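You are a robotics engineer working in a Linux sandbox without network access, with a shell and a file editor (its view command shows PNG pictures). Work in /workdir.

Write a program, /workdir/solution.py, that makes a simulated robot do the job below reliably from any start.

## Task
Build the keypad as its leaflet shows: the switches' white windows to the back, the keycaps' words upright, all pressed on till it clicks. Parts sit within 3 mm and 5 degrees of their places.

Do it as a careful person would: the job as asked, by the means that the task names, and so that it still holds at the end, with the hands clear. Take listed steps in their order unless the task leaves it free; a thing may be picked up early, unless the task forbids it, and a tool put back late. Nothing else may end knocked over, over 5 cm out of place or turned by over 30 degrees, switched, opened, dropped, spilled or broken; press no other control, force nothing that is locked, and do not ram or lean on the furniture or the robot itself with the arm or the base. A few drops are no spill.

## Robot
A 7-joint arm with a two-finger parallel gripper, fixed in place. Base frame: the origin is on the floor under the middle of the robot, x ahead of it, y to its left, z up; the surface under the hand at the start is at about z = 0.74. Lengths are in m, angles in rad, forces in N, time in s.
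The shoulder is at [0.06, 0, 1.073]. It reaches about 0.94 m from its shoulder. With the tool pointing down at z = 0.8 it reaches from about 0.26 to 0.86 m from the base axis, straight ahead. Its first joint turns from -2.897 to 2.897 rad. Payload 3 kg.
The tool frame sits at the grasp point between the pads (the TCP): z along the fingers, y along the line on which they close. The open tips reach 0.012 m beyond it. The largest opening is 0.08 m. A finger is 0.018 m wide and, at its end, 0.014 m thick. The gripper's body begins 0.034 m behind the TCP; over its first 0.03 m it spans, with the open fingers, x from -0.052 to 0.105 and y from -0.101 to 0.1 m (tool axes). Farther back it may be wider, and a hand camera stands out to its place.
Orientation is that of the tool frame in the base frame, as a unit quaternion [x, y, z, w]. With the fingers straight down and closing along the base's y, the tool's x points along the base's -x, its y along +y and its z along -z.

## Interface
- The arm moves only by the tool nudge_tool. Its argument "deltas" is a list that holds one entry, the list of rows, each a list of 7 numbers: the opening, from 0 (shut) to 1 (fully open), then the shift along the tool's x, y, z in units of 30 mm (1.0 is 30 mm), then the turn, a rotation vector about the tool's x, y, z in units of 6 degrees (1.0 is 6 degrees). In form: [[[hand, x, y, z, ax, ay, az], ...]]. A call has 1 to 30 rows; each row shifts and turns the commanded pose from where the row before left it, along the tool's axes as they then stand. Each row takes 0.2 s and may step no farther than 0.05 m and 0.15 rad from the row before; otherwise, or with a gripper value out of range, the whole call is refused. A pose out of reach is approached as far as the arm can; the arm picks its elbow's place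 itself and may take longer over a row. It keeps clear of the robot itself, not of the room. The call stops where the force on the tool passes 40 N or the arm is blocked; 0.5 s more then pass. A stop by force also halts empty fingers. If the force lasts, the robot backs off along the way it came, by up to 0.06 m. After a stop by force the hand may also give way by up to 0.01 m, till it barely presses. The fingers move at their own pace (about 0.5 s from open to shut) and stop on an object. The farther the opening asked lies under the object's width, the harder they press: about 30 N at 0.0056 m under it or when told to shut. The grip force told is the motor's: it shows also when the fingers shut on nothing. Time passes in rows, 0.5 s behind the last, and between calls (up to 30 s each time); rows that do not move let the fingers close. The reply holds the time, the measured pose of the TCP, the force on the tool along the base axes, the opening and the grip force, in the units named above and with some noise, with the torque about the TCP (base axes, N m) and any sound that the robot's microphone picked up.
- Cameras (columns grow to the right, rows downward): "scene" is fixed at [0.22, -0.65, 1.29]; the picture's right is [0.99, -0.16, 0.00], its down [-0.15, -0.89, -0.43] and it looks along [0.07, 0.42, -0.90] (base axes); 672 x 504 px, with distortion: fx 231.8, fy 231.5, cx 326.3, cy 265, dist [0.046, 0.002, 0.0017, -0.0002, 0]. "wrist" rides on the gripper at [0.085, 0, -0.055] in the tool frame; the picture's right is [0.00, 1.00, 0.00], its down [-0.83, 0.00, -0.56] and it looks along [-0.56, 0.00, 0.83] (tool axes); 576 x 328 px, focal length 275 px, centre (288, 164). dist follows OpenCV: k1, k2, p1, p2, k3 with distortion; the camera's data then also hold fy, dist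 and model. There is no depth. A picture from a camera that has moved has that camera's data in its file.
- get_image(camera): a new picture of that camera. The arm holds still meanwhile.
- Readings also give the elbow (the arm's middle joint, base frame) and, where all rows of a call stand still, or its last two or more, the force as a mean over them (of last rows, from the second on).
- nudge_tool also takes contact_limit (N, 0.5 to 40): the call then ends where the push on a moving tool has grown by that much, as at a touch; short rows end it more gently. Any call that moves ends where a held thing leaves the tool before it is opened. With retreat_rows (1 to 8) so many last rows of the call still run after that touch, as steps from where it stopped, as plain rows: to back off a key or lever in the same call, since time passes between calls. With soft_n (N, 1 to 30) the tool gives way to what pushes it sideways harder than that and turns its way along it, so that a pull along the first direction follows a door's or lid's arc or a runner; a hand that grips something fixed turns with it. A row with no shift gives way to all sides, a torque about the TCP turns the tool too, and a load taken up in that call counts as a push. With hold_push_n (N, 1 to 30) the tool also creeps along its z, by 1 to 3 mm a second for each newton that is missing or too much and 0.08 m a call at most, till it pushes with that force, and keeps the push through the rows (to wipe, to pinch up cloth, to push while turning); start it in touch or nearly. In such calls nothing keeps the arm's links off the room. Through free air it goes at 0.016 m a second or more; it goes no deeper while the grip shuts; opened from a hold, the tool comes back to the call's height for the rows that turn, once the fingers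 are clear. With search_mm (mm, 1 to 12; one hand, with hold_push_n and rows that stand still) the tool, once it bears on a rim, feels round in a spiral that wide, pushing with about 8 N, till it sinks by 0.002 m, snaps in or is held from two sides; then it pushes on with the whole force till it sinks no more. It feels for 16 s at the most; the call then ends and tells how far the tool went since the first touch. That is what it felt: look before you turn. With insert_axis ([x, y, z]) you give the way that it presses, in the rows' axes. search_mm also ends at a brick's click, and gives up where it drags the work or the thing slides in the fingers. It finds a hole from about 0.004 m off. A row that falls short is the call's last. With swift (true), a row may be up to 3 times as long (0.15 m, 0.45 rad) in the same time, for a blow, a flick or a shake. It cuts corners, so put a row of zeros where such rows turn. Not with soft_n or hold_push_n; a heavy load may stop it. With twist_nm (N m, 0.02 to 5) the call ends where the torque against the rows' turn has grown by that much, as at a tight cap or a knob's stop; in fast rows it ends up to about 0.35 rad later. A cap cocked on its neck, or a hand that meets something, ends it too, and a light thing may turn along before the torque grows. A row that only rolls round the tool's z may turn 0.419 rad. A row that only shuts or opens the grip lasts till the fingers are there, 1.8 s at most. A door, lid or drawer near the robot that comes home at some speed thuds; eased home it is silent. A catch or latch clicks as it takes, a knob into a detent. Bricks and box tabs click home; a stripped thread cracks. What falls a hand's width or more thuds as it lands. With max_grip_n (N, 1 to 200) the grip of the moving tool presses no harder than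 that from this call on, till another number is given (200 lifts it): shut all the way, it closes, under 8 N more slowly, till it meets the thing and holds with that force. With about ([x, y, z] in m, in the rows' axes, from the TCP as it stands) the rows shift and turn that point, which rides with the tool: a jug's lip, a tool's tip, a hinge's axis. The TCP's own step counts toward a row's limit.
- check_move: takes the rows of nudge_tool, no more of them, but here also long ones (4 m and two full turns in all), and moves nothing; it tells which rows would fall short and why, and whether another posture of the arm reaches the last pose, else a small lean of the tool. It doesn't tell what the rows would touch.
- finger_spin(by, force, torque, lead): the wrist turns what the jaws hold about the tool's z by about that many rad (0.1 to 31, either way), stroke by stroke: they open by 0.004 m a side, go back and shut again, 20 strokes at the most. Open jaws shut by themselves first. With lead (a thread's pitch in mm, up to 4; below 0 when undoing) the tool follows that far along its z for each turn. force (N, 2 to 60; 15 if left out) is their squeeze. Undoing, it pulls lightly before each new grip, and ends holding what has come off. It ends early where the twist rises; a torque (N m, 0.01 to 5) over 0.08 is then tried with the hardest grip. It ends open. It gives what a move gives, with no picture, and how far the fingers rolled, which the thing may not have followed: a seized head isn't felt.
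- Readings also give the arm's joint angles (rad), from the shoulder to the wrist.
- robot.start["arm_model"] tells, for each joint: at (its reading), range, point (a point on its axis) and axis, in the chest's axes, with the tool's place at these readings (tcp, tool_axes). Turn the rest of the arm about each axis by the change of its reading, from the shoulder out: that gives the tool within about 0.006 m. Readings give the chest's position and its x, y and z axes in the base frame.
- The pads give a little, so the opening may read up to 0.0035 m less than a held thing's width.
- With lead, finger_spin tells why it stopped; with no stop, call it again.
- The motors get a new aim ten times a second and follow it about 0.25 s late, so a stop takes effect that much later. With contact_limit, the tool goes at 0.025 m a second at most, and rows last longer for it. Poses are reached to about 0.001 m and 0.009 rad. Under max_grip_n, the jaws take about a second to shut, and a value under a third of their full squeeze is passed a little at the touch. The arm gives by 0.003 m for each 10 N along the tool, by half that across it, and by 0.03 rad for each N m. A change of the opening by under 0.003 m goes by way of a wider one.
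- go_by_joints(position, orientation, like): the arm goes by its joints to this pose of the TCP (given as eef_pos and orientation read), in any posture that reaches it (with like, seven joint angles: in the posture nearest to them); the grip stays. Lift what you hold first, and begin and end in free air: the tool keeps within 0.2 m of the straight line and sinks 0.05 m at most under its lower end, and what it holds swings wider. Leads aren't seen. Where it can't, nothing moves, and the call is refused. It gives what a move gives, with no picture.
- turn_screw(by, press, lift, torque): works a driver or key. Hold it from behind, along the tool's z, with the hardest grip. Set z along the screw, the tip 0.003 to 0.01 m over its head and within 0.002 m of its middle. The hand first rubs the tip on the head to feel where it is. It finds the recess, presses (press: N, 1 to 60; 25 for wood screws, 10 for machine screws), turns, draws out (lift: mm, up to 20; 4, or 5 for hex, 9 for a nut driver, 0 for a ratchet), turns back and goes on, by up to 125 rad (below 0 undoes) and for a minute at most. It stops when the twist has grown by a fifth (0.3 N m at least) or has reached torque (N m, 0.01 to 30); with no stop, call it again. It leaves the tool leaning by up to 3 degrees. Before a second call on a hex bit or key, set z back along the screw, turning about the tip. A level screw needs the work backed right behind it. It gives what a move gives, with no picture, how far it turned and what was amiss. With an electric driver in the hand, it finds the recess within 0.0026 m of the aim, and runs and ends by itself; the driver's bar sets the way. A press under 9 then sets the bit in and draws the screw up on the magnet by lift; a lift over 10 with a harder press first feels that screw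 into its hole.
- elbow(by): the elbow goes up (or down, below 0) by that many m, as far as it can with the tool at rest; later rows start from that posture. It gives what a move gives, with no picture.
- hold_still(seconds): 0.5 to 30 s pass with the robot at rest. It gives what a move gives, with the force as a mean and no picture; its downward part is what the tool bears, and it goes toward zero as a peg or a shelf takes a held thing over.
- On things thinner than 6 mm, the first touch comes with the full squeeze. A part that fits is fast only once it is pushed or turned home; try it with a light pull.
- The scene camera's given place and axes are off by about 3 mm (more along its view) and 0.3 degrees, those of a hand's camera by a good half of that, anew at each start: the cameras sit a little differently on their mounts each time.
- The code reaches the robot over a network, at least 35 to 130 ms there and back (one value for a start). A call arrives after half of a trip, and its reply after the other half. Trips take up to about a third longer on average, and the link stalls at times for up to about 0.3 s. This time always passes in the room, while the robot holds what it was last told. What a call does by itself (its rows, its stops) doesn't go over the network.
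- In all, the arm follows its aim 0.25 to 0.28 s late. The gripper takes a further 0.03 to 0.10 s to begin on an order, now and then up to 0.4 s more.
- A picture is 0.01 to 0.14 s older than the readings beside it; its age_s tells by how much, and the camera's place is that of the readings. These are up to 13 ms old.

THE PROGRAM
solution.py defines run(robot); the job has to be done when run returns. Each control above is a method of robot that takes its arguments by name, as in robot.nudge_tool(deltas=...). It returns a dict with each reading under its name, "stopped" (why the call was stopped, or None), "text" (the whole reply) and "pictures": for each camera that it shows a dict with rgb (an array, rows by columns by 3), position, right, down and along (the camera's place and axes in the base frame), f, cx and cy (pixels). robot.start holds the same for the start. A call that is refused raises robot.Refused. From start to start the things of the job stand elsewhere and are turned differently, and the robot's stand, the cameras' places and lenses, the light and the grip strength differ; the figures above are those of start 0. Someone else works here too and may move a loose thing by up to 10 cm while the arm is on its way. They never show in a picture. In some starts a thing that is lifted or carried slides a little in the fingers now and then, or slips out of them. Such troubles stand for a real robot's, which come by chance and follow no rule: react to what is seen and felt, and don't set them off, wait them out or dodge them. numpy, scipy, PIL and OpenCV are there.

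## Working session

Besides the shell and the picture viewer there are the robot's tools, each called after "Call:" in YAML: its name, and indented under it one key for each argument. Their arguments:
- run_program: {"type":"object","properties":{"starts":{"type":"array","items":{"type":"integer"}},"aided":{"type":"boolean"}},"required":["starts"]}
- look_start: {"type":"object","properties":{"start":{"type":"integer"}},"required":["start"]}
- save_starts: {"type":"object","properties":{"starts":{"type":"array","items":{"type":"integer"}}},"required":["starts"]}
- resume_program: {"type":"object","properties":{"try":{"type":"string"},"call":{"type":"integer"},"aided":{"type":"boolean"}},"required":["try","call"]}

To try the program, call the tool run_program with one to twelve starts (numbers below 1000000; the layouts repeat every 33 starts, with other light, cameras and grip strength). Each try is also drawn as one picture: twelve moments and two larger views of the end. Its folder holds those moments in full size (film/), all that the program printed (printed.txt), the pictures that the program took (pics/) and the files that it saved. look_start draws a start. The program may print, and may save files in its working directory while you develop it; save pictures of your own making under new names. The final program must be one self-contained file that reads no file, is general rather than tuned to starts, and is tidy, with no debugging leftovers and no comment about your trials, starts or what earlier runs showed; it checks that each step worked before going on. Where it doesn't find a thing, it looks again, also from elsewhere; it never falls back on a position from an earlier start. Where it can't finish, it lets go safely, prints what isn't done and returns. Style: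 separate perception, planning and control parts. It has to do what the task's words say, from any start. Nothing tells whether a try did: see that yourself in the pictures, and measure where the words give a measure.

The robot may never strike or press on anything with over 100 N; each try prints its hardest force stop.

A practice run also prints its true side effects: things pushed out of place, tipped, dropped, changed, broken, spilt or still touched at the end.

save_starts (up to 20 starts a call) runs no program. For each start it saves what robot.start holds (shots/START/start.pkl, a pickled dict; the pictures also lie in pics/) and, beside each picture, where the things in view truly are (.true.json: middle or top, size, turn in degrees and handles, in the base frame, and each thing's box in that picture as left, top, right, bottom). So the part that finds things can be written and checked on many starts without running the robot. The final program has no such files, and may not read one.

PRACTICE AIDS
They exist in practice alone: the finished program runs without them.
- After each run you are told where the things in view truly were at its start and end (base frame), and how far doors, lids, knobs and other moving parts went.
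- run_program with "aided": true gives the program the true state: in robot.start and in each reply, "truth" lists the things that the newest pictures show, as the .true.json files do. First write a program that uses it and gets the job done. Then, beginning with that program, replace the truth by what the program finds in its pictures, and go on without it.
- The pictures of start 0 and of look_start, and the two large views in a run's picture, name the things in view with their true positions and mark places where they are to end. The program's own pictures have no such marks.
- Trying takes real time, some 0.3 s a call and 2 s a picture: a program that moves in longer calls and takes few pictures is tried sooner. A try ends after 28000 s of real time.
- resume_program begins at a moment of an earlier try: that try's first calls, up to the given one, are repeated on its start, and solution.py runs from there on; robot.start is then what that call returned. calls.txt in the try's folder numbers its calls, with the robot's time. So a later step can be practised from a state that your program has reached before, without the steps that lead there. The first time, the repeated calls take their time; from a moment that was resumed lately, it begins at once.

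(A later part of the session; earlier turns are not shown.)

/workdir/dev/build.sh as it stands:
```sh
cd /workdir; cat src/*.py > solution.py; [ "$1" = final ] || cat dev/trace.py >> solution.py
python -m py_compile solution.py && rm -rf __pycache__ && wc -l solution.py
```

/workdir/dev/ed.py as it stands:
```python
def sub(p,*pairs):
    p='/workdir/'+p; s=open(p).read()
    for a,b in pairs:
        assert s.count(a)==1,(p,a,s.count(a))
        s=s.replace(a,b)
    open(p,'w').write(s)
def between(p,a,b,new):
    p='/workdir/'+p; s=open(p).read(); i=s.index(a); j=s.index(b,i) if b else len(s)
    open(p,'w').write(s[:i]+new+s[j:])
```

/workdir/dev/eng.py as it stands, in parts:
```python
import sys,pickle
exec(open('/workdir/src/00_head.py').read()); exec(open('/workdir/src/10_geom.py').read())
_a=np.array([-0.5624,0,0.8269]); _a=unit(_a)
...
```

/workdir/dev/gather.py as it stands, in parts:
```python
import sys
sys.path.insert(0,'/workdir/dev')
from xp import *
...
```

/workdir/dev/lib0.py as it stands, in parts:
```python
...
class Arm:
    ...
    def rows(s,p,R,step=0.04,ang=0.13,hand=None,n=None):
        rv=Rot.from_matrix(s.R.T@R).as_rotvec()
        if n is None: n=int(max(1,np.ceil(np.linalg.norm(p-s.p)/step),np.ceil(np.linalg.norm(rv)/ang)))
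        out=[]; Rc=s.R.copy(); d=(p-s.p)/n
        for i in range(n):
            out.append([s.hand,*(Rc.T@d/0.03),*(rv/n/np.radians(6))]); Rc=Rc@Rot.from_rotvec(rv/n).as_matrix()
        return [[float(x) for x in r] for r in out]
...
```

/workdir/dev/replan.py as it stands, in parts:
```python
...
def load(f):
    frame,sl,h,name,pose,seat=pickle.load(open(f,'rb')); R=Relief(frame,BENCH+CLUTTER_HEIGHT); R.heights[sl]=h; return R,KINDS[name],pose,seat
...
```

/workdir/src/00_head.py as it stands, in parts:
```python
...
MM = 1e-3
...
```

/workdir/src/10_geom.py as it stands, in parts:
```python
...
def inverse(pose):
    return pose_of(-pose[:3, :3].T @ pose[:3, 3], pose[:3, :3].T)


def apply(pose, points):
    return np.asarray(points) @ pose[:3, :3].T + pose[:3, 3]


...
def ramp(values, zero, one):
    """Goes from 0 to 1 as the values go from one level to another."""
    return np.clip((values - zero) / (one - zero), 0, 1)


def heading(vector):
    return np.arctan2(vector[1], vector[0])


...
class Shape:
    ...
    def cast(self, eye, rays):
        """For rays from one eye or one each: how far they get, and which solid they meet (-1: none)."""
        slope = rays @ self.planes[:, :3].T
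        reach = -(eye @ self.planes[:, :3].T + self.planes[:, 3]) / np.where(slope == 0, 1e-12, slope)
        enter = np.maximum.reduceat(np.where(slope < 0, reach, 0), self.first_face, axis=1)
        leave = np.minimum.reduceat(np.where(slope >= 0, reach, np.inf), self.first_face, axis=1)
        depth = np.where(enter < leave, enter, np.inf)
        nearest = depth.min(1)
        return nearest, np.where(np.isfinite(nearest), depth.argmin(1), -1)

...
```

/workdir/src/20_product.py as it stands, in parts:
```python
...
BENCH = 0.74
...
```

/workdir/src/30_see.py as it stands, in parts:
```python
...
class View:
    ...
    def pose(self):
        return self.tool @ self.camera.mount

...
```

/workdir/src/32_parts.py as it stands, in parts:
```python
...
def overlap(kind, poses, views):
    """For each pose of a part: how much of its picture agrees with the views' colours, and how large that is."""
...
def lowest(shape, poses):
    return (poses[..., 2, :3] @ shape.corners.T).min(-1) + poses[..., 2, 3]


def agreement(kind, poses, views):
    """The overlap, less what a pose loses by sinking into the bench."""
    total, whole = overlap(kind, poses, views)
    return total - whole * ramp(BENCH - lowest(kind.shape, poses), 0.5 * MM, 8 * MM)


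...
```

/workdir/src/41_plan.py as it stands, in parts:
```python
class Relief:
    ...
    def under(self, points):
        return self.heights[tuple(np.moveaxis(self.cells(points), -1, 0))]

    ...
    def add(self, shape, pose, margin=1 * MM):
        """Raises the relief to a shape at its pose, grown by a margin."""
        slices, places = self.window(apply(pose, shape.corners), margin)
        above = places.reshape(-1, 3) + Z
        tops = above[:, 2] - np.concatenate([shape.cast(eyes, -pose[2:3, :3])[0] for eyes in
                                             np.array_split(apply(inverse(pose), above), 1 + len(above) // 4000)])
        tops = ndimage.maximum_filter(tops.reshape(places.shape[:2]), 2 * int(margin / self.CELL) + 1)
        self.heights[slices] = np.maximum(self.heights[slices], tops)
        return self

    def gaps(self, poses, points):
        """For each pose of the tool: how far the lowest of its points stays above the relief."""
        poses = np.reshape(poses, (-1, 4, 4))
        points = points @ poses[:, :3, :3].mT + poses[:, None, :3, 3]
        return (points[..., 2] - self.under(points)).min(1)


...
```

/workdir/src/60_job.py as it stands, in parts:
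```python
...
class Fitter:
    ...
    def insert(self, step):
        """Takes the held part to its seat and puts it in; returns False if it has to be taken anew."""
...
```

```bash
cd /workdir && dmesg 2>/dev/null | tail -5; for d in runs/095_start*; do echo $d $(stat -c '%y' $d/solution.py | cut -c12-19) $(stat -c '%y' $d/relief14.png 2>/dev/null| cut -c12-19) $(stat -c '%y' $d/log.txt | cut -c12-19) $(tail -1 $d/log.txt | cut -c1-60); done; ls shots | head -50; ls shots/3; cat src/30_see.py src/31_find.py
```

```text
runs/095_start112 08:30:08 09:01:04 [1230 2407s p235] END real 1855
runs/095_start113 08:29:50 08:30:31 08:56:21 [1043 1950s p195] END real 1590
runs/095_start114 08:30:09 08:31:02 08:54:31 [ 995 1954s p180] END real 1461
runs/095_start115 08:29:50 08:30:39 08:56:23 [1129 2115s p207] END real 1592
runs/095_start116 08:29:50 08:30:32 09:25:19 [2382 4394s p394] END real 3328
runs/095_start117 08:30:25 08:31:09 08:59:04 [1175 2153s p211] END real 1716
runs/095_start118 08:30:08 08:31:03 08:54:34 [ 802 1690s p233] END real 1464
runs/095_start119 08:30:24 08:31:07 09:09:07 [1652 3015s p284] END real 2321
runs/095_start120 08:30:05 08:31:01 09:04:37 [1397 2604s p257] END real 2071
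runs/095_start121 08:30:21 08:31:05 08:38:25 [ 385 732s p88] released 0.0,0.0,0.0(-0,-0,-0.1)w18.1 -0.
runs/095_start122 08:29:51 08:30:39 09:02:00 [1340 2462s p224] END real 1929
runs/095_start124 08:30:25 08:31:12 09:28:33 [2449 4740s p409] END real 3485
0
1
10
11
12
13
14
15
16
17
18
19
2
20
21
22
23
24
25
26
27
28
29
3
30
31
32
33
34
35
36
4
5
6
66
7
8
9
pics
start.pkl

# ======================================================================================
# Perception
# ======================================================================================

HUES = {"red": (5, 9, 0.3), "orange": (27, 8, 0.4), "yellow": (49, 9, 0.45), "green": (132, 22, 0.2), "teal": (183, 10, 0.3),
        "blue": (220, 9, 0.48), "purple": (268, 22, 0.25)}     # middle and half width in degrees, least strength
BENCH_TINT = np.array([0.82, 1, 1.185])


def disc(diameter):
    return cv2.getStructuringElement(cv2.MORPH_ELLIPSE, (int(diameter) | 1,) * 2)


class Camera:
    """The wrist camera's place on the tool, and how it shows colours."""

    def __init__(self):
        self.mount = GIVEN_MOUNT
        self.grey = np.ones(3)            # the colour in which it shows grey
        self.cream = -0.115               # the coolness in which it shows the trays
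        self.blur = 1.0                   # how much softer than a sharp camera it shows edges

    def balanced(self, rgb):
        """A picture without its colour cast and exposure, and the coolness and the tinge of its pixels."""
        rgb = (rgb / self.grey / np.median(rgb[..., 1] / self.grey[1])).astype(np.float32)
        red, green, blue = np.log(cv2.GaussianBlur(rgb, (0, 0), 0.8) + 0.06).transpose(2, 0, 1)
        return rgb, blue - 0.7 * green - 0.3 * red, np.abs(red + blue - 2 * green)

    def note_colours(self, bench_views, tray_views):
        self.grey = np.median([np.median(view.rgb[60:200], (0, 1)) for view in bench_views], 0) / BENCH_TINT
        shades = np.concatenate([self.balanced(view.rgb)[1][:180][view.clear[:180]] for view in tray_views])
        shades = shades[(shades > -0.2) & (shades < -0.05)]
        if len(shades) > 5000:
            self.cream = np.median(shades)

    def note_blur(self, views):
        steepest = [[np.percentile(np.hypot(*np.gradient(ndimage.gaussian_filter(view.rgb.mean(2), width))), 99.5)
                     for width in (2, 0)] for view in views]
        self.blur = np.clip(2.7 * np.median([soft / sharp for soft, sharp in steepest]), 1, 1.5)

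    def likeness(self, rgb, material):
        """How much each pixel looks like a material, from 0 to 1."""
        if material.startswith("not "):
            return 1 - self.likeness(rgb, material[4:])
        glare = ramp(rgb[..., 1], 240, 250)
        rgb, coolness, tinge = self.balanced(rgb)
        hue, _, value = cv2.cvtColor(rgb, cv2.COLOR_RGB2HSV).transpose(2, 0, 1)
        spread = value - np.minimum.reduce(cv2.split(rgb))
        if material in HUES:
            middle, width, palest = HUES[material]
            coloured = (ramp(np.abs((hue - middle + 180) % 360 - 180), 1.5 * width, width)
                        * ramp(spread / (value + 0.06), palest, palest + 0.15) * ramp(value, 0.08, 0.16))
            return cv2.morphologyEx(coloured, cv2.MORPH_CLOSE, disc(11))
        plain, warm = ramp(tinge, 0.25, 0.15) * ramp(value, 0.2, 0.35), ramp(coolness - self.cream, 0.06, 0.03)
        white = plain * (1 - warm) * ramp(coolness, 0.16, 0.08) * ramp(value, 0.35, 0.55)
        shaded_cream = ramp(np.abs(hue - 50), 22, 15) * ramp(spread, 0.42, 0.32) * ramp(value, 0.15, 0.25)
        return {"black": ramp(value + 1.5 * spread + 0.8 * np.maximum(coolness - 0.15, 0), 0.8, 0.5),
                "bench": ramp(coolness, 0.1, 0.17) * ramp(np.abs(hue - 208), 24, 18) * ramp(coolness * np.sqrt(value), 0.55, 0.45),
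                "cream": np.maximum(np.maximum(plain * ramp(coolness, -0.35, -0.25), shaded_cream) * warm,
                                    cv2.morphologyEx(glare, cv2.MORPH_OPEN, np.ones((51, 51)))),
                "window": ramp(spread / (value + 0.06), 0.2, 0.1) * ramp(value, 0.45, 0.7) * ramp(coolness, -0.1, -0.06),
                "white": white, "steel": white * (1 - glare)}[material]


class View:
    """A picture, with the tool's pose and the fingers' opening at that moment if it is from the wrist."""

    def __init__(self, picture, opening, camera):
        self.rgb = picture["rgb"].astype(np.float32)
        self.focal = picture["f"]
        self.centre = np.array([picture["cx"], picture["cy"]]) - 0.5
        self.size = np.array(self.rgb.shape[1::-1])
        axes = Rotation.from_matrix(np.array([picture[key] for key in ("right", "down", "along")]).T)
        self.tool = pose_of(picture["position"], axes.as_matrix()) @ inverse(GIVEN_MOUNT)
        self.fingers = finger_shape(opening)
        self.camera = camera
        self.maps = {}
        self.ignored = np.zeros(self.rgb.shape[:2], bool)     # the pixels that show things already known

    @property
    def pose(self):
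        return self.tool @ self.camera.mount

    def project(self, points):
        local = apply(inverse(self.pose), points)
        return self.focal * local[..., :2] / np.maximum(local[..., 2:], 1e-3) + self.centre

    def rays(self, pixels):
        return unit(np.c_[(pixels - self.centre) / self.focal, np.ones(len(pixels))]) @ self.pose[:3, :3].T

    def sample(self, pixels, layer=None):
        """The colours, or the values of another layer, at a two-dimensional array of pixels."""
        return cv2.remap(self.rgb if layer is None else layer, pixels.astype(np.float32), None, cv2.INTER_LINEAR,
                         borderMode=cv2.BORDER_REPLICATE)

    def outline(self, corners):
        """The pixels round what lies before the camera of a convex body."""
        depths = apply(inverse(self.pose), corners)[:, 2] - 0.01
        ahead, behind = np.nonzero(np.outer(depths > 0, depths < 0))
        cuts = corners[ahead] + (corners[behind] - corners[ahead]) * (depths[ahead] / (depths[ahead] - depths[behind]))[:, None]
        return np.rint(self.project(np.vstack([corners[depths > 0], cuts]))).astype(np.int32)

    def covered(self, things, margin=2):
        """The pixels that shapes at their poses take up."""
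        mask = np.zeros(self.rgb.shape[:2], np.uint8)
        for shape, pose in things:
            for solid in shape.solids:
                outline = self.outline(apply(pose, solid.corners))
                if len(outline):
                    cv2.fillConvexPoly(mask, cv2.convexHull(outline), 1)
        return cv2.dilate(mask, np.ones((2 * margin + 1,) * 2)) > 0

    @cached_property
    def clear(self):
        """The pixels that show the room rather than the fingers or the picture's rim."""
        mask = ~self.covered([(self.fingers, self.tool)], 4)
        mask[[0, -1]] = mask[:, [0, -1]] = False
        return mask

    def likeness(self, material):
        if material not in self.maps:
            self.maps[material] = self.camera.likeness(self.rgb, material).astype(np.float32)
        return self.maps[material]

    def evidence(self, material):
        """How much each pixel speaks for a loose part of a material, from -1 to 1."""
        return np.minimum(2 * self.likeness(material) - 1, ~self.ignored) * self.clear

    @cached_property
    def grain(self):
        """The direction of the lines round each pixel, as a vector at twice their angle that is short where there are none."""
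        grey = np.log(self.rgb.mean(2) + 30)
        down, right = np.gradient(grey)
        *doubled, energy = cv2.GaussianBlur(np.dstack([down ** 2 - right ** 2, -2 * right * down, down ** 2 + right ** 2]), (0, 0), 2).transpose(2, 0, 1)
        return np.dstack(doubled) / (energy[..., None] + 0.02 ** 2)

    def inside(self, pixels, margin=4):
        return ((pixels > margin) & (pixels < self.size - 1 - margin)).all(-1)

    def depth_of(self, shape, pose, pixels):
        """How far the pixels' rays get before they meet a shape, and which of its solids they meet."""
        return shape.cast(apply(inverse(pose), self.pose[:3, 3]), self.rays(pixels) @ pose[:3, :3])


@dataclass
class Edges:
    """Points on the edges of a shape as one view should show them."""
    index: np.ndarray
    pixels: np.ndarray
    normals: np.ndarray
    materials: np.ndarray             # behind and ahead of each point, along its normal


def expected_edges(shape, pose, view, hiding=()):
    eye = apply(inverse(pose), view.pose[:3, 3])
    facing = (shape.planes[:, :3] @ eye + shape.planes[:, 3] > 0)[shape.faces]
    index = np.flatnonzero(np.where(shape.facet, facing[:, 0] != facing[:, 1], facing.any(1)))
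    pixels = view.project(apply(pose, shape.points[index]))
    index, pixels = index[view.inside(pixels)], pixels[view.inside(pixels)]
    ahead = view.project(apply(pose, shape.points[index] + shape.tangents[index] * 1e-4))
    normals = unit(ahead - pixels)[:, ::-1] * (1, -1)
    distance = np.linalg.norm(shape.points[index] - eye, axis=1)
    shown = view.depth_of(shape, pose, pixels)[0] > distance - 0.3 * MM
    materials = np.transpose([shape.materials[view.depth_of(shape, pose, pixels + side * normals)[1]]
                              for side in (-0.7, 0.7)])
    shown &= materials[:, 0] != materials[:, 1]
    for other, other_pose in [(view.fingers, view.tool), *hiding]:
        for side in (-2, 2):
            shown &= view.depth_of(other, other_pose, pixels + side * normals)[0] > distance + 2 * MM
    return Edges(index[shown], pixels[shown], normals[shown], materials[shown])


def found_edges(view, edges, reach):
    """For each expected point: how many pixels along its normal an edge lies, and how strong it is."""
    if not len(edges.index):
        return np.zeros(0), np.zeros(0)
    steps = np.arange(-reach - 1, reach + 1.01, 0.5)
    line = edges.pixels[:, None] + steps[:, None] * edges.normals[:, None]
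    along = edges.normals[:, None, ::-1] * (1, -1)
    profile = sum(view.sample(line + side * along) for side in (-0.8, 0, 0.8)) / 3
    slope, steps = profile[:, 2:] - profile[:, :-2], steps[2:-2]
    strength = np.sqrt((slope @ (0.3, 0.55, 0.15)) ** 2 + 0.15 * (slope ** 2).sum(2))
    strength = ndimage.gaussian_filter1d(strength, 0.8, axis=1)
    before, middle, after = strength[:, :-2], strength[:, 1:-1], strength[:, 2:]
    merit = ((middle >= before) & (middle > after)) * np.sqrt(middle) * np.exp(-0.5 * (steps / reach) ** 2)
    best = np.arange(len(merit)), merit.argmax(1)
    fine = (before - after)[best] / ((before - 2 * middle + after)[best] - 1e-9) / 4
    return steps[best[1]] + np.clip(fine, -0.5, 0.5), np.where(merit[best] > 0, middle[best], 0)


@dataclass
class Fit:
    pose: np.ndarray
    score: float = 0.0                # the share of the expected edges that the pictures show


RIGID = np.full(6, 1.0)
LEVEL = np.array([1, 1, 1, 1e-6, 1e-6, 1])
ON_LEVEL = np.array([1, 1, 1e-6, 1e-6, 1e-6, 1])
FIXED = np.full(6, 1e-7)


def fit_shape(shape, pose, views, reaches=(4, 3, 2, 1.5), freedom=RIGID, mount_freedom=FIXED, hiding=()):
    """Moves a shape (and, if allowed, the camera's mount) till its edges lie on those of the views.

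    The freedoms tell how far each may stray along and about its own axes.
    """
    first, camera = pose, views[0].camera
    first_mount, score = camera.mount, 0.0
    stiffness = (0.5 / np.r_[freedom, mount_freedom]) ** 2
    for reach in reaches:
        slopes, offsets, strengths = [], [], []
        for view in views:
            edges = expected_edges(shape, pose, view, hiding)
            offset, strength = found_edges(view, edges, reach)
            relative = inverse(view.pose) @ pose
            points = shape.points[edges.index]
            local = apply(relative, points)
            pull = np.c_[edges.normals, -(edges.normals * local[:, :2]).sum(1) / local[:, 2]]
            pull *= view.focal / local[:, 2:]
            own = pull @ relative[:3, :3]
            slopes.append(np.c_[own, np.cross(points, own), -pull, np.cross(pull, local)])
            offsets.append(offset)
            strengths.append(strength)
        slopes, offsets, strengths = map(np.concatenate, (slopes, offsets, strengths))
        if len(offsets) < 12:
            return Fit(pose)
        strayed = np.r_[step_between(first, pose), step_between(first_mount, camera.mount)]
        trust, step = np.minimum(strengths * camera.blur ** 2 / 15, 1), np.zeros(12)
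        for spread in reach * np.array([1, 0.6, 0.4, 0.3, 0.2, 0.2]):
            weighted = slopes.T * trust ** 2 / (1 + ((slopes @ step - offsets) / spread) ** 2)
            step = np.linalg.solve(weighted @ slopes + np.diag(stiffness), weighted @ offsets - stiffness * strayed)
        pose, camera.mount = stepped(pose, step[:6]), stepped(camera.mount, step[6:])
        score = np.mean(trust * np.exp(-0.5 * ((slopes @ step - offsets) / 0.6) ** 2))
    return Fit(pose, score)


def onto_level(view, pixels, height):
    """Where the pixels' rays meet a level plane."""
    eye, rays = view.pose[:3, 3], view.rays(pixels)
    return eye + rays * (height - eye[2]) / np.minimum(rays[:, 2:], -0.02)


def refind(shape, pose, views, mount_freedom=FIXED):
    """The best fit of a level shape whose place is known only roughly."""
    camera, mount, trials = views[0].camera, views[0].camera.mount, []
    for x, y in itertools.product(np.array([0, 4, -4]) * MM, repeat=2):
        camera.mount = mount
        fit = fit_shape(shape, pose @ pose_of((x, y, 0)), views, (8, 6, 4, 3, 2, 1.5, 1.5), ON_LEVEL, mount_freedom)
        trials.append((fit, camera.mount))
    fit, camera.mount = max(trials, key=lambda trial: trial[0].score)
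    return fit


def changes(view, keypad, earlier, earlier_keypad):
    """The pixels of a view of the keypad that differ from an earlier one from about the same side."""
    pixels = np.indices(view.size).T
    places = apply(earlier_keypad @ inverse(keypad), onto_level(view, pixels.reshape(-1, 2), keypad[2, 3] + 15 * MM))
    now, before = (np.log(cv2.GaussianBlur(image, (0, 0), 1) + 20)
                   for image in (view.rgb, earlier.sample(earlier.project(places).reshape(pixels.shape))))
    before += np.median(now - before, (0, 1))
    change = np.maximum(now - cv2.dilate(before, disc(5)), cv2.erode(before, disc(5)) - now).max(2)
    changed = cv2.morphologyEx(np.uint8((change > 0.14) & view.clear), cv2.MORPH_OPEN, disc(3))
    return cv2.erode(cv2.dilate(changed, disc(25)), disc(15)) > 0


def find_base(view, shape):
    """The best fit of the keypad's shape among the orange stripes in a view."""
    red, green, blue = view.rgb.transpose(2, 0, 1)
    warmth = (red - blue) / (red + green + blue + 30)
    best = Fit(np.eye(4))
    for level in (0.12, 0.2, 0.3):
        labels, _ = ndimage.label(warmth > level, np.ones((3, 3)))
        for rows, columns in ndimage.value_indices(labels, ignore_value=0).values():
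            if len(rows) < 40:
                continue
            spots = onto_level(view, np.c_[columns, rows], BENCH + BASE_HEIGHT)
            spread, axes = np.linalg.eigh(np.cov(spots[:, :2].T))
            if not 0.03 < np.sqrt(spread[1]) < 0.05 or spread[0] > 0.005 ** 2:
                continue
            for side in (1, -1):
                pose = pose_of(spots.mean(0), turn(Z * heading(side * axes[:, 1]))) @ pose_of((0, 33 * MM, 0))
                best = max(best, fit_shape(shape, pose, [view], (6, 4, 3, 2), ON_LEVEL), key=lambda fit: fit.score)
    return best
```

```bash
cd /workdir && ls -l --time-style=full-iso runs/095_start121 | cut -c24-120; cat runs/095_start121/printed.txt; ls -l --time-style=full-iso runs/095_start114/{calls.txt,film.png,log.txt,printed.txt} | cut -c24-140; python -c "
import cv2,numpy,scipy,sys;print(cv2.__version__,numpy.__version__,scipy.__version__,sys.version)"; ls runs | grep start25 ; cat src/00_head.py
```

```text
t    8710 1970-01-01 00:00:00.000000000 +0000 calls.txt
t 1143857 1970-01-01 00:00:00.000000000 +0000 film.png
t   44632 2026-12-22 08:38:29.376636754 +0000 joints.txt
t   15799 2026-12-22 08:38:25.428636932 +0000 log.txt
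t 1445649 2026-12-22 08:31:22.676655917 +0000 plan35.pkl
t 1445650 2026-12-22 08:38:11.527757180 +0000 plan370.pkl
t      41 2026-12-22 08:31:35.120285788 +0000 printed.txt
t   27270 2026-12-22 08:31:05.821091943 +0000 relief14.png
t   26943 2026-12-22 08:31:50.324665267 +0000 relief25.png
t   28028 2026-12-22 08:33:02.360651440 +0000 relief39.png
t   27784 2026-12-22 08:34:03.384648700 +0000 relief53.png
t  114443 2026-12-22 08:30:21.606012636 +0000 solution.py
Trouble: the arm was stopped on its way.
t   23058 1970-01-01 00:00:00.000000000 +0000 runs/095_start114/calls.txt
t 1271378 1970-01-01 00:00:00.000000000 +0000 runs/095_start114/film.png
t   52035 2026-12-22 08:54:31.263930894 +0000 runs/095_start114/log.txt
t      21 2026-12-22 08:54:31.263930894 +0000 runs/095_start114/printed.txt
4.12.0 2.3.5 1.16.1 3.13.15 (main, Aug  5 2026, 12:25:43) [GCC 15.3.0]
005_start25
006_start25
007_start25
008_start25
009_start25
"""Assembles the keypad of the leaflet: board, plate, seven switches, seven keycaps, two knobs.

The file has five parts: geometry, the product, perception, planning and control; the job at
its end ties them together. Lengths are in m and angles in rad unless a name says otherwise.
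A pose is a 4 x 4 matrix. In the keypad's frame x points right, y to the back and z up.
"""
import itertools
from contextlib import suppress
from dataclasses import dataclass
from functools import cache, cached_property, partial, reduce

import cv2
import numpy as np
from scipy import ndimage
from scipy.spatial.transform import Rotation

MM = 1e-3
DEG = np.pi / 180
X, Y, Z = np.eye(3)
```

```bash
cd /workdir && cat > /tmp/e.py <<'EOF'
import sys
sys.path.insert(0,'/workdir/dev')
from ed import *
sub('src/10_geom.py',
('''def heading(vector):''','''def in_batches(function, rows, size):
    """A function's results for many rows, worked out a few at a time to spare memory."""
    return np.concatenate([function(rows[first:first + size]) for first in range(0, max(len(rows), 1), size)])


def heading(vector):'''),
('''        slope = rays @ self.planes[:, :3].T
        reach = -(eye @ self.planes[:, :3].T + self.planes[:, 3]) / np.where(slope == 0, 1e-12, slope)
        enter = np.maximum.reduceat(np.where(slope < 0, reach, 0), self.first_face, axis=1)
        leave = np.minimum.reduceat(np.where(slope >= 0, reach, np.inf), self.first_face, axis=1)
        depth = np.where(enter < leave, enter, np.inf)
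''','''        def depths(lines):
            slope = lines[:, 3:] @ self.planes[:, :3].T
            reach = -(lines[:, :3] @ self.planes[:, :3].T + self.planes[:, 3]) / np.where(slope == 0, 1e-12, slope)
            enter = np.maximum.reduceat(np.where(slope < 0, reach, 0), self.first_face, axis=1)
            leave = np.minimum.reduceat(np.where(slope >= 0, reach, np.inf), self.first_face, axis=1)
            return np.where(enter < leave, enter, np.inf)

        depth = in_batches(depths, np.hstack(np.broadcast_arrays(eye, rays)), 50000 // len(self.planes))
'''))
sub('src/41_plan.py',
('''        tops = above[:, 2] - np.concatenate([shape.cast(eyes, -pose[2:3, :3])[0] for eyes in
                                             np.array_split(apply(inverse(pose), above), 1 + len(above) // 4000)])
''','''        tops = above[:, 2] - shape.cast(apply(inverse(pose), above), -pose[2, :3])[0]
'''),
('''        poses = np.reshape(poses, (-1, 4, 4))
        points = points @ poses[:, :3, :3].mT + poses[:, None, :3, 3]
        return (points[..., 2] - self.under(points)).min(1)
''','''        def least_gaps(some):
            placed = points @ some[:, :3, :3].mT + some[:, None, :3, 3]
            return (placed[..., 2] - self.under(placed)).min(1)

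        return in_batches(least_gaps, np.reshape(poses, (-1, 4, 4)), 50)
'''))
sub('src/32_parts.py',
('''    total, whole = overlap(kind, poses, views)
    return total - whole * ramp(BENCH - lowest(kind.shape, poses), 0.5 * MM, 8 * MM)
''','''    def scores(some):
        total, whole = overlap(kind, some, views)
        return total - whole * ramp(BENCH - lowest(kind.shape, some), 0.5 * MM, 8 * MM)

    return in_batches(scores, poses, 300)
'''))
EOF
python /tmp/e.py && sh dev/build.sh final; python /tmp/mem.py
```

```text
2041 solution.py
import [82, 82]
Workplace      peak   17 MB kept   17  0.0s [101, 101]
note_floor     peak  150 MB kept    9  3.4s [287, 180]
note_tall      peak  167 MB kept    0  0.2s [305, 162]
obstacles      peak   25 MB kept    8  0.0s [305, 164]
airspace       peak   17 MB kept    8  0.0s [305, 164]
spots          peak   41 MB kept    8  0.4s [305, 197]
spots          peak   17 MB kept    4  0.1s [305, 197]
locate switch  peak   28 MB kept    4  4.6s [305, 198]
locate red keycap peak   24 MB kept    1  2.8s [305, 203]
locate knob    peak   28 MB kept    4  3.3s [305, 215]
locate board   peak   29 MB kept    3  5.1s [305, 215]
locate plate   peak   26 MB kept    3  3.5s [305, 215]
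plan_view      peak    2 MB kept    0  0.2s [305, 215]
grasp switch   peak   59 MB kept    0  4.8s [343, 343]
grasp red keycap peak   49 MB kept    0  5.4s [349, 346]
grasp knob     peak   33 MB kept   -1  5.3s [349, 345]
grasp board    peak   32 MB kept    0  6.0s [349, 342]
drag           peak    6 MB kept    0  1.8s [349, 342]
obstacles      peak   41 MB kept   10  0.9s [349, 345]
follow         peak   17 MB kept    0  2.5s [349, 345]
```

```bash
cd /workdir && grep -B2 "seated white keycap" runs/095_start113/log.txt | cut -c1-190; for s in 114 117 120; do grep -B6 -A4 "passed its" runs/095_start$s/log.txt | cut -c1-260; echo; done
```

```text
[ 517  905s p110]   fit follow_keypad [109, 110] score 0.61 moved [-0.64  0.49  0.   -0.    0.   -0.19]
[ 517  905s p110]   fit fit_at_seat [109, 110] score 0.78 moved [ 0.12 -0.11  0.63  0.42  0.82  0.36]
[ 517  905s p110]   seated white keycap 0.6 ov 0.36 kp [469.8 392.8 752. ] yaw -45.1 tilt 0.0
--
[ 920 1681s p177]   seated purple keycap 1.4 ov 0.88 kp [470.5 393.9 752. ] yaw -46.1 tilt 0.0
[ 920 1681s p177]   fit fit_at_seat [176, 177] score 0.76 moved [ 0.2  -0.06  0.76  1.11  1.47  0.23]
[ 920 1681s p177]   seated white keycap inf ov 0.09 kp [470.5 393.9 752. ] yaw -46.1 tilt 0.0
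--
[ 922 1688s p178]   seated purple keycap 0.6 ov 0.88 kp [470.5 394.  752. ] yaw -46.1 tilt 0.0
[ 922 1688s p178]   fit fit_at_seat [176, 177, 178] score 0.75 moved [ 0.13 -0.12  0.6   0.42  0.58  0.32]
[ 922 1688s p178]   seated white keycap inf ov 0.06 kp [470.5 394.  752. ] yaw -46.1 tilt 0.0
--
[ 967 1780s p180]   seated purple keycap 0.6 ov 0.84 kp [470.7 394.  752. ] yaw -46.0 tilt 0.0
[ 967 1780s p180]   fit fit_at_seat [179, 180] score 0.67 moved [-0.18  0.09  0.04  0.07  0.39  0.41]
[ 967 1780s p180]   seated white keycap inf ov 0.13 kp [470.7 394.  752. ] yaw -46.0 tilt 0.0
--
[ 969 1787s p181]   seated purple keycap 0.3 ov 0.85 kp [470.6 394.  752. ] yaw -46.0 tilt 0.0
[ 969 1787s p181]   fit fit_at_seat [179, 180, 181] score 0.73 moved [-0.17  0.13  0.01 -0.37  0.15  0.  ]
[ 969 1787s p181]   seated white keycap inf ov 0.07 kp [470.6 394.  752. ] yaw -46.0 tilt 0.0
--
[ 992 1834s p191]   seated purple keycap 1.2 ov 0.88 kp [470.7 394.  752. ] yaw -46.0 tilt 0.0
[ 992 1834s p191]   fit fit_at_seat [190, 191] score 0.77 moved [ 0.32 -0.16  1.18  2.22  1.74  0.24]
[ 992 1834s p191]   seated white keycap inf ov 0.09 kp [470.7 394.  752. ] yaw -46.0 tilt 0.0
--
[ 994 1841s p192]   seated purple keycap 0.7 ov 0.89 kp [470.7 394.  752. ] yaw -46.0 tilt 0.0
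[ 994 1841s p192]   fit fit_at_seat [190, 191, 192] score 0.79 moved [ 0.05 -0.08  0.45  0.03  0.05  0.09]
[ 994 1841s p192]   seated white keycap inf ov 0.06 kp [470.7 394.  752. ] yaw -46.0 tilt 0.0
--
[1038 1933s p194]   seated purple keycap 1.0 ov 0.85 kp [470.8 393.9 752. ] yaw -46.0 tilt 0.0
[1038 1933s p194]   fit fit_at_seat [193, 194] score 0.72 moved [0.2  0.07 0.95 2.64 0.44 0.02]
[1038 1933s p194]   seated white keycap inf ov 0.09 kp [470.8 393.9 752. ] yaw -46.0 tilt 0.0
--
[1040 1939s p195]   seated purple keycap 0.5 ov 0.88 kp [470.8 393.9 752. ] yaw -46.0 tilt 0.0
[1040 1939s p195]   fit fit_at_seat [193, 194, 195] score 0.71 moved [ 0.08 -0.1   0.53  0.49  0.06  0.15]
[1040 1939s p195]   seated white keycap inf ov 0.08 kp [470.8 393.9 752. ] yaw -46.0 tilt 0.0
[ 336  702s p69]   fit follow_keypad [69] score 0.66 moved [ 0.6   0.12  0.    0.   -0.   -0.06]
[ 336  702s p69]   fit regard_held [69] score 0.69 moved [ 0.02  0.19 -0.    0.   -0.    0.  ]
[ 346  716s p69]   creep 0.6,0.0,5.3(0,-0,0.2) 0.4,0.1,4.7(-0,-0,1.3) 0.1,-0.1,4.2(-1,-0,1.5) 0.1,-0.2,4.1(-2,-0,1.5) -0.1,-0.2,3.8(-2,-0,2.3) -0.5,-0.2,2.4(-0,-0,0.4)
[ 350  720s p69]    HEARD snap [0.5438, -0.1807, 0.779]
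[ 350  720s p69]   creep -0.8,-0.4,1.5(-0,-0,0.2) -0.8,-0.4,1.5(-0,-0,0.5) -0.8,-0.4,1.2(-1,-1,1.7) -0.7,-0.4,-0.0(-0,-1,3.4)
[ 350  720s p69]   let go [ 543.8 -180.7  779. ] yaw 89.4 tilt 179.8 F [-1.06  0.21  3.36]
[ 351  721s p69]    stopped stopped in row 1: the force on the tool passed its limit at 40 N (the readings are from after the stop); the c [0.5434, -0.1808, 0.7789] [-0.7, -0.1, -0.6]
[ 353  724s p69]   released 0.1,-0.4,-0.1(-1,-1,4.7)w26.8 -0.3,-0.1,24.8(-1,1,-0.1)w18.6 -0.3,0.1,24.7(0,0,-0.0)w18.6
[ 357  730s p71]   fit follow_keypad [70, 71] score 0.63 moved [-0.8  -0.01  0.   -0.    0.    0.01]
[ 357  730s p71]   fit fit_at_seat [70, 71] score 0.77 moved [ 0.01  0.06  0.54 -0.11  1.1  -0.47]
[ 357  730s p71]   seated switch for the green key 0.5 ov 0.84 kp [ 560.  -204.9  752. ] yaw -90.4 tilt 0.0

[ 105  208s p33]   seen plate [32, 33] [715.7 499.1 755.9] yaw -44.9 tilt 0.4 edge 0.90 ov 0.96  belief 3.27
[ 105  208s p33]   NO GRASP
[ 105  208s p33]   NO GRASP
[ 105  208s p33]   DRAG
[ 107  218s p33]    stopped stopped in row 7: the force on the tool changed by as much as was asked; the commanded pose now lies on the ro [0.7303, 0.5098, 0.771] [-0.2, -1.3, 0.1]
[ 108  219s p33]    stopped stopped in row 5: the force on the tool changed by as much as was asked; the commanded pose now lies on the ro [0.7302, 0.5099, 0.771] [0.8, 0.6, 1.9]
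[ 109  222s p33]    stopped stopped in row 14: the force on the tool passed its limit at 40 N (the readings are from after the stop); the  [0.7135, 0.4986, 0.7712] [-0.7, 0.7, 0.8]
[ 114  230s p35]   seen plate [34, 35] [700.5 487.4 756.3] yaw -45.4 tilt 0.3 edge 0.91 ov 0.97  belief 3.29
[ 114  230s p35]   grasp MOUNTS hold 0 r 0.796 twist -83 lean 0 pitch 0 askew 0 open 21.0 tip [ 0.  -3.2]
[ 116  236s p36]   fit pick [36] score 0.93 moved [ 0.13  0.34  0.6  -0.46  0.3   0.05]
[ 116  236s p36]   share 0.99

[  95  180s p30]   seen plate [29, 30] [751.2 463.3 756.2] yaw -44.9 tilt 0.3 edge 0.90 ov 0.60  belief 2.32
[  95  180s p30]   NO GRASP
[  95  180s p30]   NO GRASP
[  95  180s p30]   DRAG
[  97  190s p30]    stopped stopped in row 8: the force on the tool changed by as much as was asked; the commanded pose now lies on the ro [0.7668, 0.4733, 0.771] [-0.1, 0.4, 0.1]
[  98  191s p30]    stopped stopped in row 4: the force on the tool changed by as much as was asked; the commanded pose now lies on the ro [0.7668, 0.4733, 0.771] [0.3, 0.1, 0.6]
[  99  195s p30]    stopped stopped in row 14: the force on the tool passed its limit at 40 N (the readings are from after the stop); the  [0.7481, 0.4615, 0.7712] [-0.1, -0.2, -0.3]
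[ 104  202s p32]   seen plate [31, 32] [735.2 450.7 756.1] yaw -45.2 tilt 0.4 edge 0.88 ov 0.54  belief 2.14
[ 104  202s p32]   grasp MOUNTS hold 0 r 0.797 twist 99 lean 0 pitch 0 askew 0 open 21.0 tip [-36.   -3.2]
[ 106  212s p33]   fit pick [33] score 0.85 moved [ 0.08 -0.1   0.69 -0.28 -0.03  0.03]
[ 106  212s p33]   share 0.14
```

```bash
cd /workdir && grep "survey" runs/095_start118/log.txt | cut -c1-200 | head -5; awk '/STEP white/{f=1} f' runs/095_start118/log.txt | cut -c1-200 | head -14; ls runs/095_start118 | head -60 | tr '\n' ' '; ls runs | grep -E "start(19|52|85)$"
```

```text
[  29   61s p14] survey [7, 8, 9, 10, 11, 12] keypad [559.9  95.2 752. ] yaw -90.2 tilt 0.0 leaflet [-100.7  253.5    0. ] yaw 1.5 tilt 0.0
[  88  164s p28] survey [21, 22, 23, 24, 25, 26] keypad [559.8  95.4 752. ] yaw -90.2 tilt 0.0 leaflet [-100.7  253.5    0. ] yaw 1.5 tilt 0.0
[ 148  273s p44] survey [37, 38, 39, 40, 41, 42] keypad [559.4  95.5 752. ] yaw -90.2 tilt 0.0 leaflet [-100.7  253.5    0. ] yaw 1.5 tilt 0.0
[ 563 1077s p125] survey [118, 119, 120, 121, 122, 123] keypad [559.3  95.7 752. ] yaw -90.2 tilt 0.0 leaflet [-100.7  253.5    0. ] yaw 1.5 tilt 0.0
[ 591 1152s p138] survey [131, 132, 133, 134, 135, 136] keypad [559.4  95.6 752. ] yaw -90.2 tilt 0.0 leaflet [-100.7  253.5    0. ] yaw 1.5 tilt 0.0
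[ 537 1019s p113] STEP white keycap real 772
[ 541 1030s p115]   seen white keycap [114, 115] [ 823.7 -154.5  750.5] yaw 128.9 tilt 108.4 edge 0.52 ov 0.87 word 0.00 belief -0.74
[ 541 1030s p115]   nothing at [ 822.81 -151.79  756.  ]
[ 545 1040s p117]   seen white keycap [116, 117] [874.9 -49.6 745.5] yaw -96.9 tilt 0.0 edge 0.70 ov 0.82 word 0.87 belief 1.64
[ 545 1040s p117]   NO GRASP
[ 545 1040s p117]   NO GRASP
[ 545 1040s p117]   DRAG
[ 545 1040s p117] MISHAP the fingers cannot get at the white keycap [0.8515, -0.0779, 0.8225] w 0.0799 q [-0.068, 1.189, -0.063, 0.812, 0.063, 1.143, -1.105]
[ 563 1077s p125]   fit follow_keypad [124, 125] score 0.70 moved [-0.04  0.06  0.   -0.    0.    0.02]
[ 563 1077s p125] survey [118, 119, 120, 121, 122, 123] keypad [559.3  95.7 752. ] yaw -90.2 tilt 0.0 leaflet [-100.7  253.5    0. ] yaw 1.5 tilt 0.0
[ 563 1077s p125] STEP white keycap real 841
[ 563 1077s p125]   fit fit_at_seat [124, 125] score 0.34 moved [ 0.22 -0.25 -0.46 -3.4  -1.13  2.24]
[ 563 1077s p125]   INSEAT False
[ 567 1092s p127]   seen white keycap [126, 127] [ 823.4 -154.2  749.4] yaw 120.7 tilt 107.8 edge 0.55 ov 0.91 word 0.00 belief 0.12
calls.txt film.png joints.txt log.txt plan254.pkl plan269.pkl plan288.pkl plan442.pkl plan490.pkl plan545.pkl plan573.pkl plan599.pkl plan630.pkl plan657.pkl plan685.pkl plan711.pkl plan741.pkl plan773.pkl plan799.pkl plan92.pkl printed.txt relief125.png relief138.png relief14.png relief150.png relief164.png relief176.png relief189.png relief201.png relief215.png relief229.png relief28.png relief44.png solution.py state.pkl 008_start19
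039_start85
053_start85
065_start85
```

View /workdir/runs/095_start118/film.png

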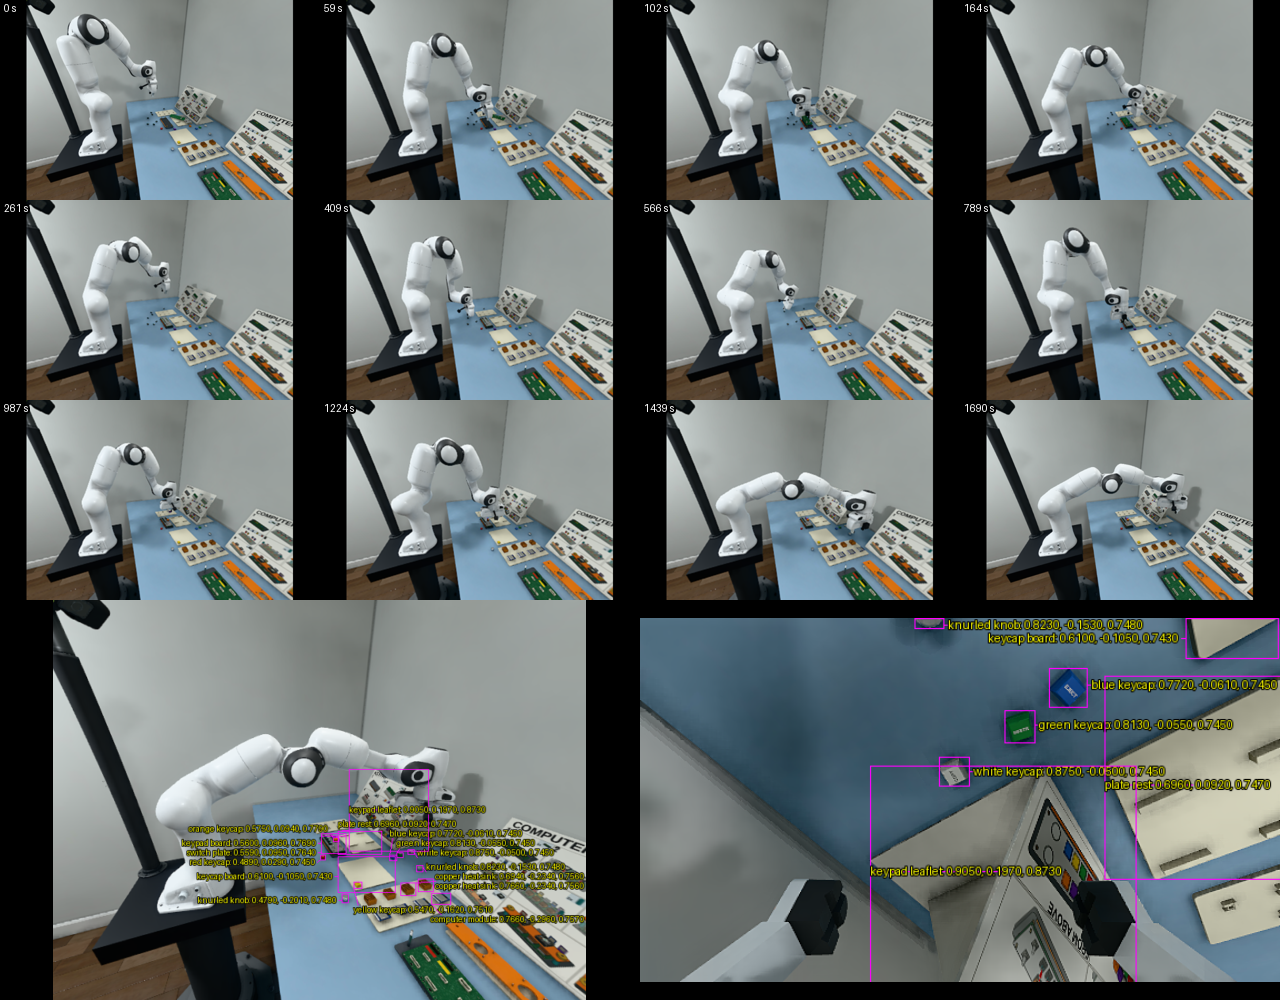

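```bash
cd /workdir && grep "survey" runs/065_start85/log.txt | cut -c1-200 | head -2; awk '/STEP white/{f=1} f' runs/065_start85/log.txt | cut -c1-200 | head -30; cat dev/replan.py; python - <<'EOF'
import pickle, numpy as np, cv2, glob
ims=[]
for f in ['runs/095_start118/plan545.pkl']+[f for f in sorted(glob.glob('runs/065_start85/plan*.pkl')) if pickle.load(open(f,'rb'))[3].startswith('white')][:1]:
    fr,sl,h,k,pose,seat=pickle.load(open(f,'rb')); print(f,k,h.shape,pose[:3,3])
    ims.append(cv2.applyColorMap(np.uint8(np.clip(np.sqrt(np.maximum(h.T[::-1]-0.74,0))*500,0,255)),cv2.COLORMAP_TURBO))
cv2.imwrite('/tmp/a.png',np.hstack(ims))
EOF
```

```text
[  29   56s p14] survey [7, 8, 9, 10, 11, 12] keypad [559.6  95.4 752. ] yaw -90.1 tilt 0.0 leaflet [-100.7  253.5    0. ] yaw 1.5 tilt 0.0
[  93  169s p28] survey [21, 22, 23, 24, 25, 26] keypad [559.3  95.5 752. ] yaw -90.0 tilt 0.0 leaflet [-100.7  253.5    0. ] yaw 1.5 tilt 0.0
[ 596 1133s p119] STEP white keycap real 874
[ 600 1144s p121]   seen white keycap [120, 121] [ 823.2 -154.   750.8] yaw 167.1 tilt 108.2 edge 0.51 ov 0.89 word 0.00 belief -0.18
[ 600 1144s p121]   nothing at [ 823.21 -151.11  756.  ]
[ 604 1157s p123]   seen white keycap [122, 123] [ 479.7 -201.   752. ] yaw -57.5 tilt 106.9 edge 0.56 ov 0.83 word 0.00 belief -0.76
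[ 604 1157s p123]   nothing at [ 485.11 -204.49  746.  ]
[ 608 1171s p125]   seen white keycap [124, 125] [874.5 -49.6 745.9] yaw -97.6 tilt 0.0 edge 0.70 ov 0.70 word 0.87 belief 1.67
[ 608 1171s p125]   NO GRASP
[ 608 1171s p125]   NO GRASP
[ 608 1171s p125]   DRAG
[ 610 1183s p125]    stopped stopped in row 9: the force on the tool changed by as much as was asked; the commanded pose now lies on the ro [0.8678, -0.0444, 0.7693] [0.0, 0.1, 1.2]
[ 617 1196s p127]   seen white keycap [126, 127] [855.  -45.6 745.6] yaw -95.7 tilt 0.0 edge 0.69 ov 0.10 word 0.85 belief 0.65
[ 620 1207s p128]   seen white keycap [126, 127, 128] [855.  -45.8 745.7] yaw -95.9 tilt 0.0 edge 0.64 ov 0.21 word 0.88 belief 1.04
[ 620 1207s p128]   NO GRASP
[ 620 1207s p128]   NO GRASP
[ 620 1207s p128]   DRAG
[ 623 1226s p128]    stopped stopped in row 9: the force on the tool changed by as much as was asked; the commanded pose now lies on the ro [0.8552, -0.0446, 0.7661] [-0.8, -0.4, 0.1]
[ 624 1228s p128]    stopped stopped in row 4: the force on the tool changed by as much as was asked; the commanded pose now lies on the ro [0.8551, -0.0447, 0.7661] [-0.1, -0.4, -0.6]
[ 630 1245s p130]   seen white keycap [129, 130] [837.6 -44.3 746. ] yaw -96.8 tilt 0.0 edge 0.64 ov 0.53 word 0.92 belief 1.87
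[ 630 1245s p130]   NO GRASP
[ 630 1245s p130]   grasp rest 0 hold 0 r 0.779 twist -104 lean 42 pitch 42 askew 10 open 10.1 tip [-7.69  1.66]
[ 633 1262s p131]   fit pick [131] score 0.70 moved [-0.45 -0.06  0.61 -1.13 -0.78  1.09]
[ 633 1262s p131]   share 0.84
[ 633 1262s p131]   fit pick [129, 130, 131] score 0.64 moved [-0.04 -0.07 -0.01 -0.   -0.    0.49]
[ 640 1273s p131]   picked w 17.4 off [0.56 0.   1.01]
[ 642 1282s p131]    stopped stopped in row 9: the force on the tool changed by as much as was asked; the commanded pose now lies on the ro [0.4104, 0.3802, 0.758] [0.6, -0.6, 0.1]
[ 643 1283s p131]    stopped stopped in row 4: the force on the tool changed by as much as was asked; the commanded pose now lies on the ro [0.4104, 0.3802, 0.758] [-0.3, 0.3, -0.1]
[ 643 1283s p131]   let go [410.4 380.2 758. ] yaw 120.0 tilt 137.9 F [-0.3  0.3 -0.1]
[ 649 1296s p133]   seen white keycap [132, 133] [410.7 379.2 745.9] yaw -63.2 tilt 0.0 edge 0.54 ov 0.89 word 0.94 belief 1.47
[ 649 1296s p133]   grasp MOUNTS hold 0 r 0.517 twist 70 lean 0 pitch 0 askew 0 open 7.0 tip [ 0.  -3.6]
[ 651 1308s p134]   fit pick [134] score 0.81 moved [ 0.18 -0.32 -0.36  0.16 -0.94  0.39]
from core import *
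K=Kinematics(pickle.load(open('/workdir/shots/5/start.pkl','rb')))
KINDS={s.kind.name:s.kind for s in STEPS}
def load(f):
    frame,sl,h,name,pose,seat=pickle.load(open(f,'rb')); R=Relief(frame,BENCH+CLUTTER_HEIGHT); R.heights[sl]=h; return R,KINDS[name],pose,seat
def say(g,kind,pose):
    if g is None: return 'NONE'
    return ' '.join(map(str,['MOUNTS' if g.mounts else 'rest %.0f' % ((best_rest(kind, g.hold, g.grip)[0] or 0) / DEG), 'hold', kind.holds.index(g.hold), 'r %.3f' % K.polar(g.tool)[1], 'twist %.0f lean %.0f pitch %.0f open %.1f' % (K.polar(g.tool)[3] / DEG, 180 - tilt_of(g.tool) / DEG, 180 - tilt_of(g.grip) / DEG, (g.opening - g.hold.width) * 1e3),'askew',np.round(step_between(pose @ g.hold.frame @ g.grip, g.tool)*[1e3,1e3,1e3,57.3,57.3,57.3])[[1,3,5]], 'tip', apply(g.grip, (0, 0, TIP))[[0, 2]] * 1e3]))
def show(R,kind,pose,g,size=None):
    sl,pl=R.window(pose[:3,3],size or (.05 if kind.small else .13)); im=cv2.applyColorMap(np.uint8(np.clip((R.heights[sl]-BENCH)*8000,0,255)),cv2.COLORMAP_VIRIDIS); sc=300/im.shape[0]
    im=cv2.resize(im,None,fx=sc,fy=sc,interpolation=cv2.INTER_NEAREST)
    for pts,col in ((apply(pose,kind.shape.points[::2]),(255,255,255)),(apply(g.tool,[q for q in hand_points(g.opening) if q[2]>.012]) if g else [],(0,0,255))):
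        for p in pts: c=(R.cells(p)-[sl[0].start,sl[1].start])*sc; cv2.circle(im,(int(c[1]),int(c[0])),1,col,-1)
    return np.ascontiguousarray(im.transpose(1,0,2)[::-1])
if __name__=='__main__':
    ims=[]
    for f in sys.argv[1:]:
        R,kind,pose,seat=load(f); t=time.time(); g=plan_grasp(K,R,kind,pose,seat); print(f.split('/')[-2:],kind.name,'tilt %.0f'%(tilt_of(pose)/DEG),say(g,kind,pose),'%.1fs'%(time.time()-t)); ims.append(show(R,kind,pose,g))
    tile(ims,min(5,len(ims)))
runs/095_start118/plan545.pkl white keycap (601, 601) [ 0.8749431  -0.04959181  0.74549718]
runs/065_start85/plan608.pkl white keycap (601, 601) [ 0.87447852 -0.0496196   0.74592957]
```

View /tmp/a.png

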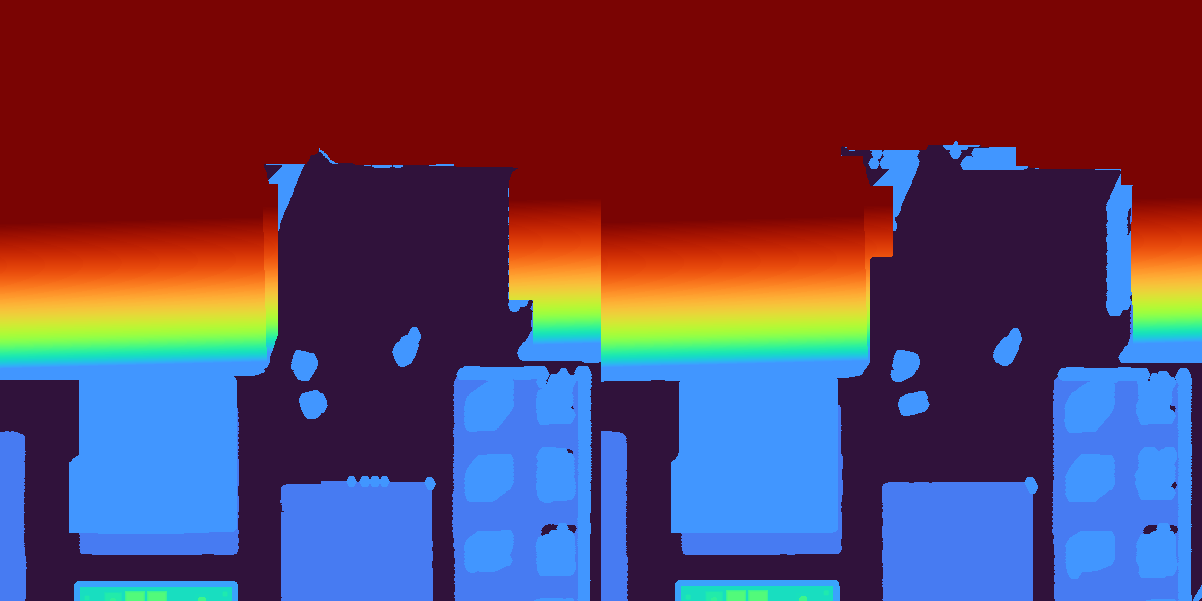

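```bash
cd /workdir && python - <<'EOF'
import json,glob,pickle,numpy as np,re
T={}
for n in range(33):
    for f in glob.glob(f'shots/{n}/pics/*.true.json'):
        d=json.load(open(f)); d=d if isinstance(d,list) else d.get('things',d)
        for t in d:
            if 'keypad leaflet' in str(t.get('name')): T[n]=t
print(len(T), list(T.values())[0])
out={}
for f in sorted(glob.glob('runs/0[5-9]*/state.pkl')):
    n=int(re.search(r'start(\d+)',f).group(1))%33
    try: s=pickle.load(open(f,'rb'))
    except Exception: continue
    L=s.get('leaflet')
    if L is None or n not in T: continue
    m=np.array(T[n]['middle']); loc=(m-L[:3,3])@L[:3,:3]
    out.setdefault(n,set()).add((round(loc[0]*1e3),round(loc[1]*1e3),round(np.degrees(np.arctan2(L[1,0],L[0,0]))-[v for k,v in T[n].items() if 'turn' in k][0])))
for n in sorted(out): print(n,out[n])
EOF
```

```text
Traceback (most recent call last):
  File "<stdin>", line 8, in <module>
IndexError: list index out of range
```

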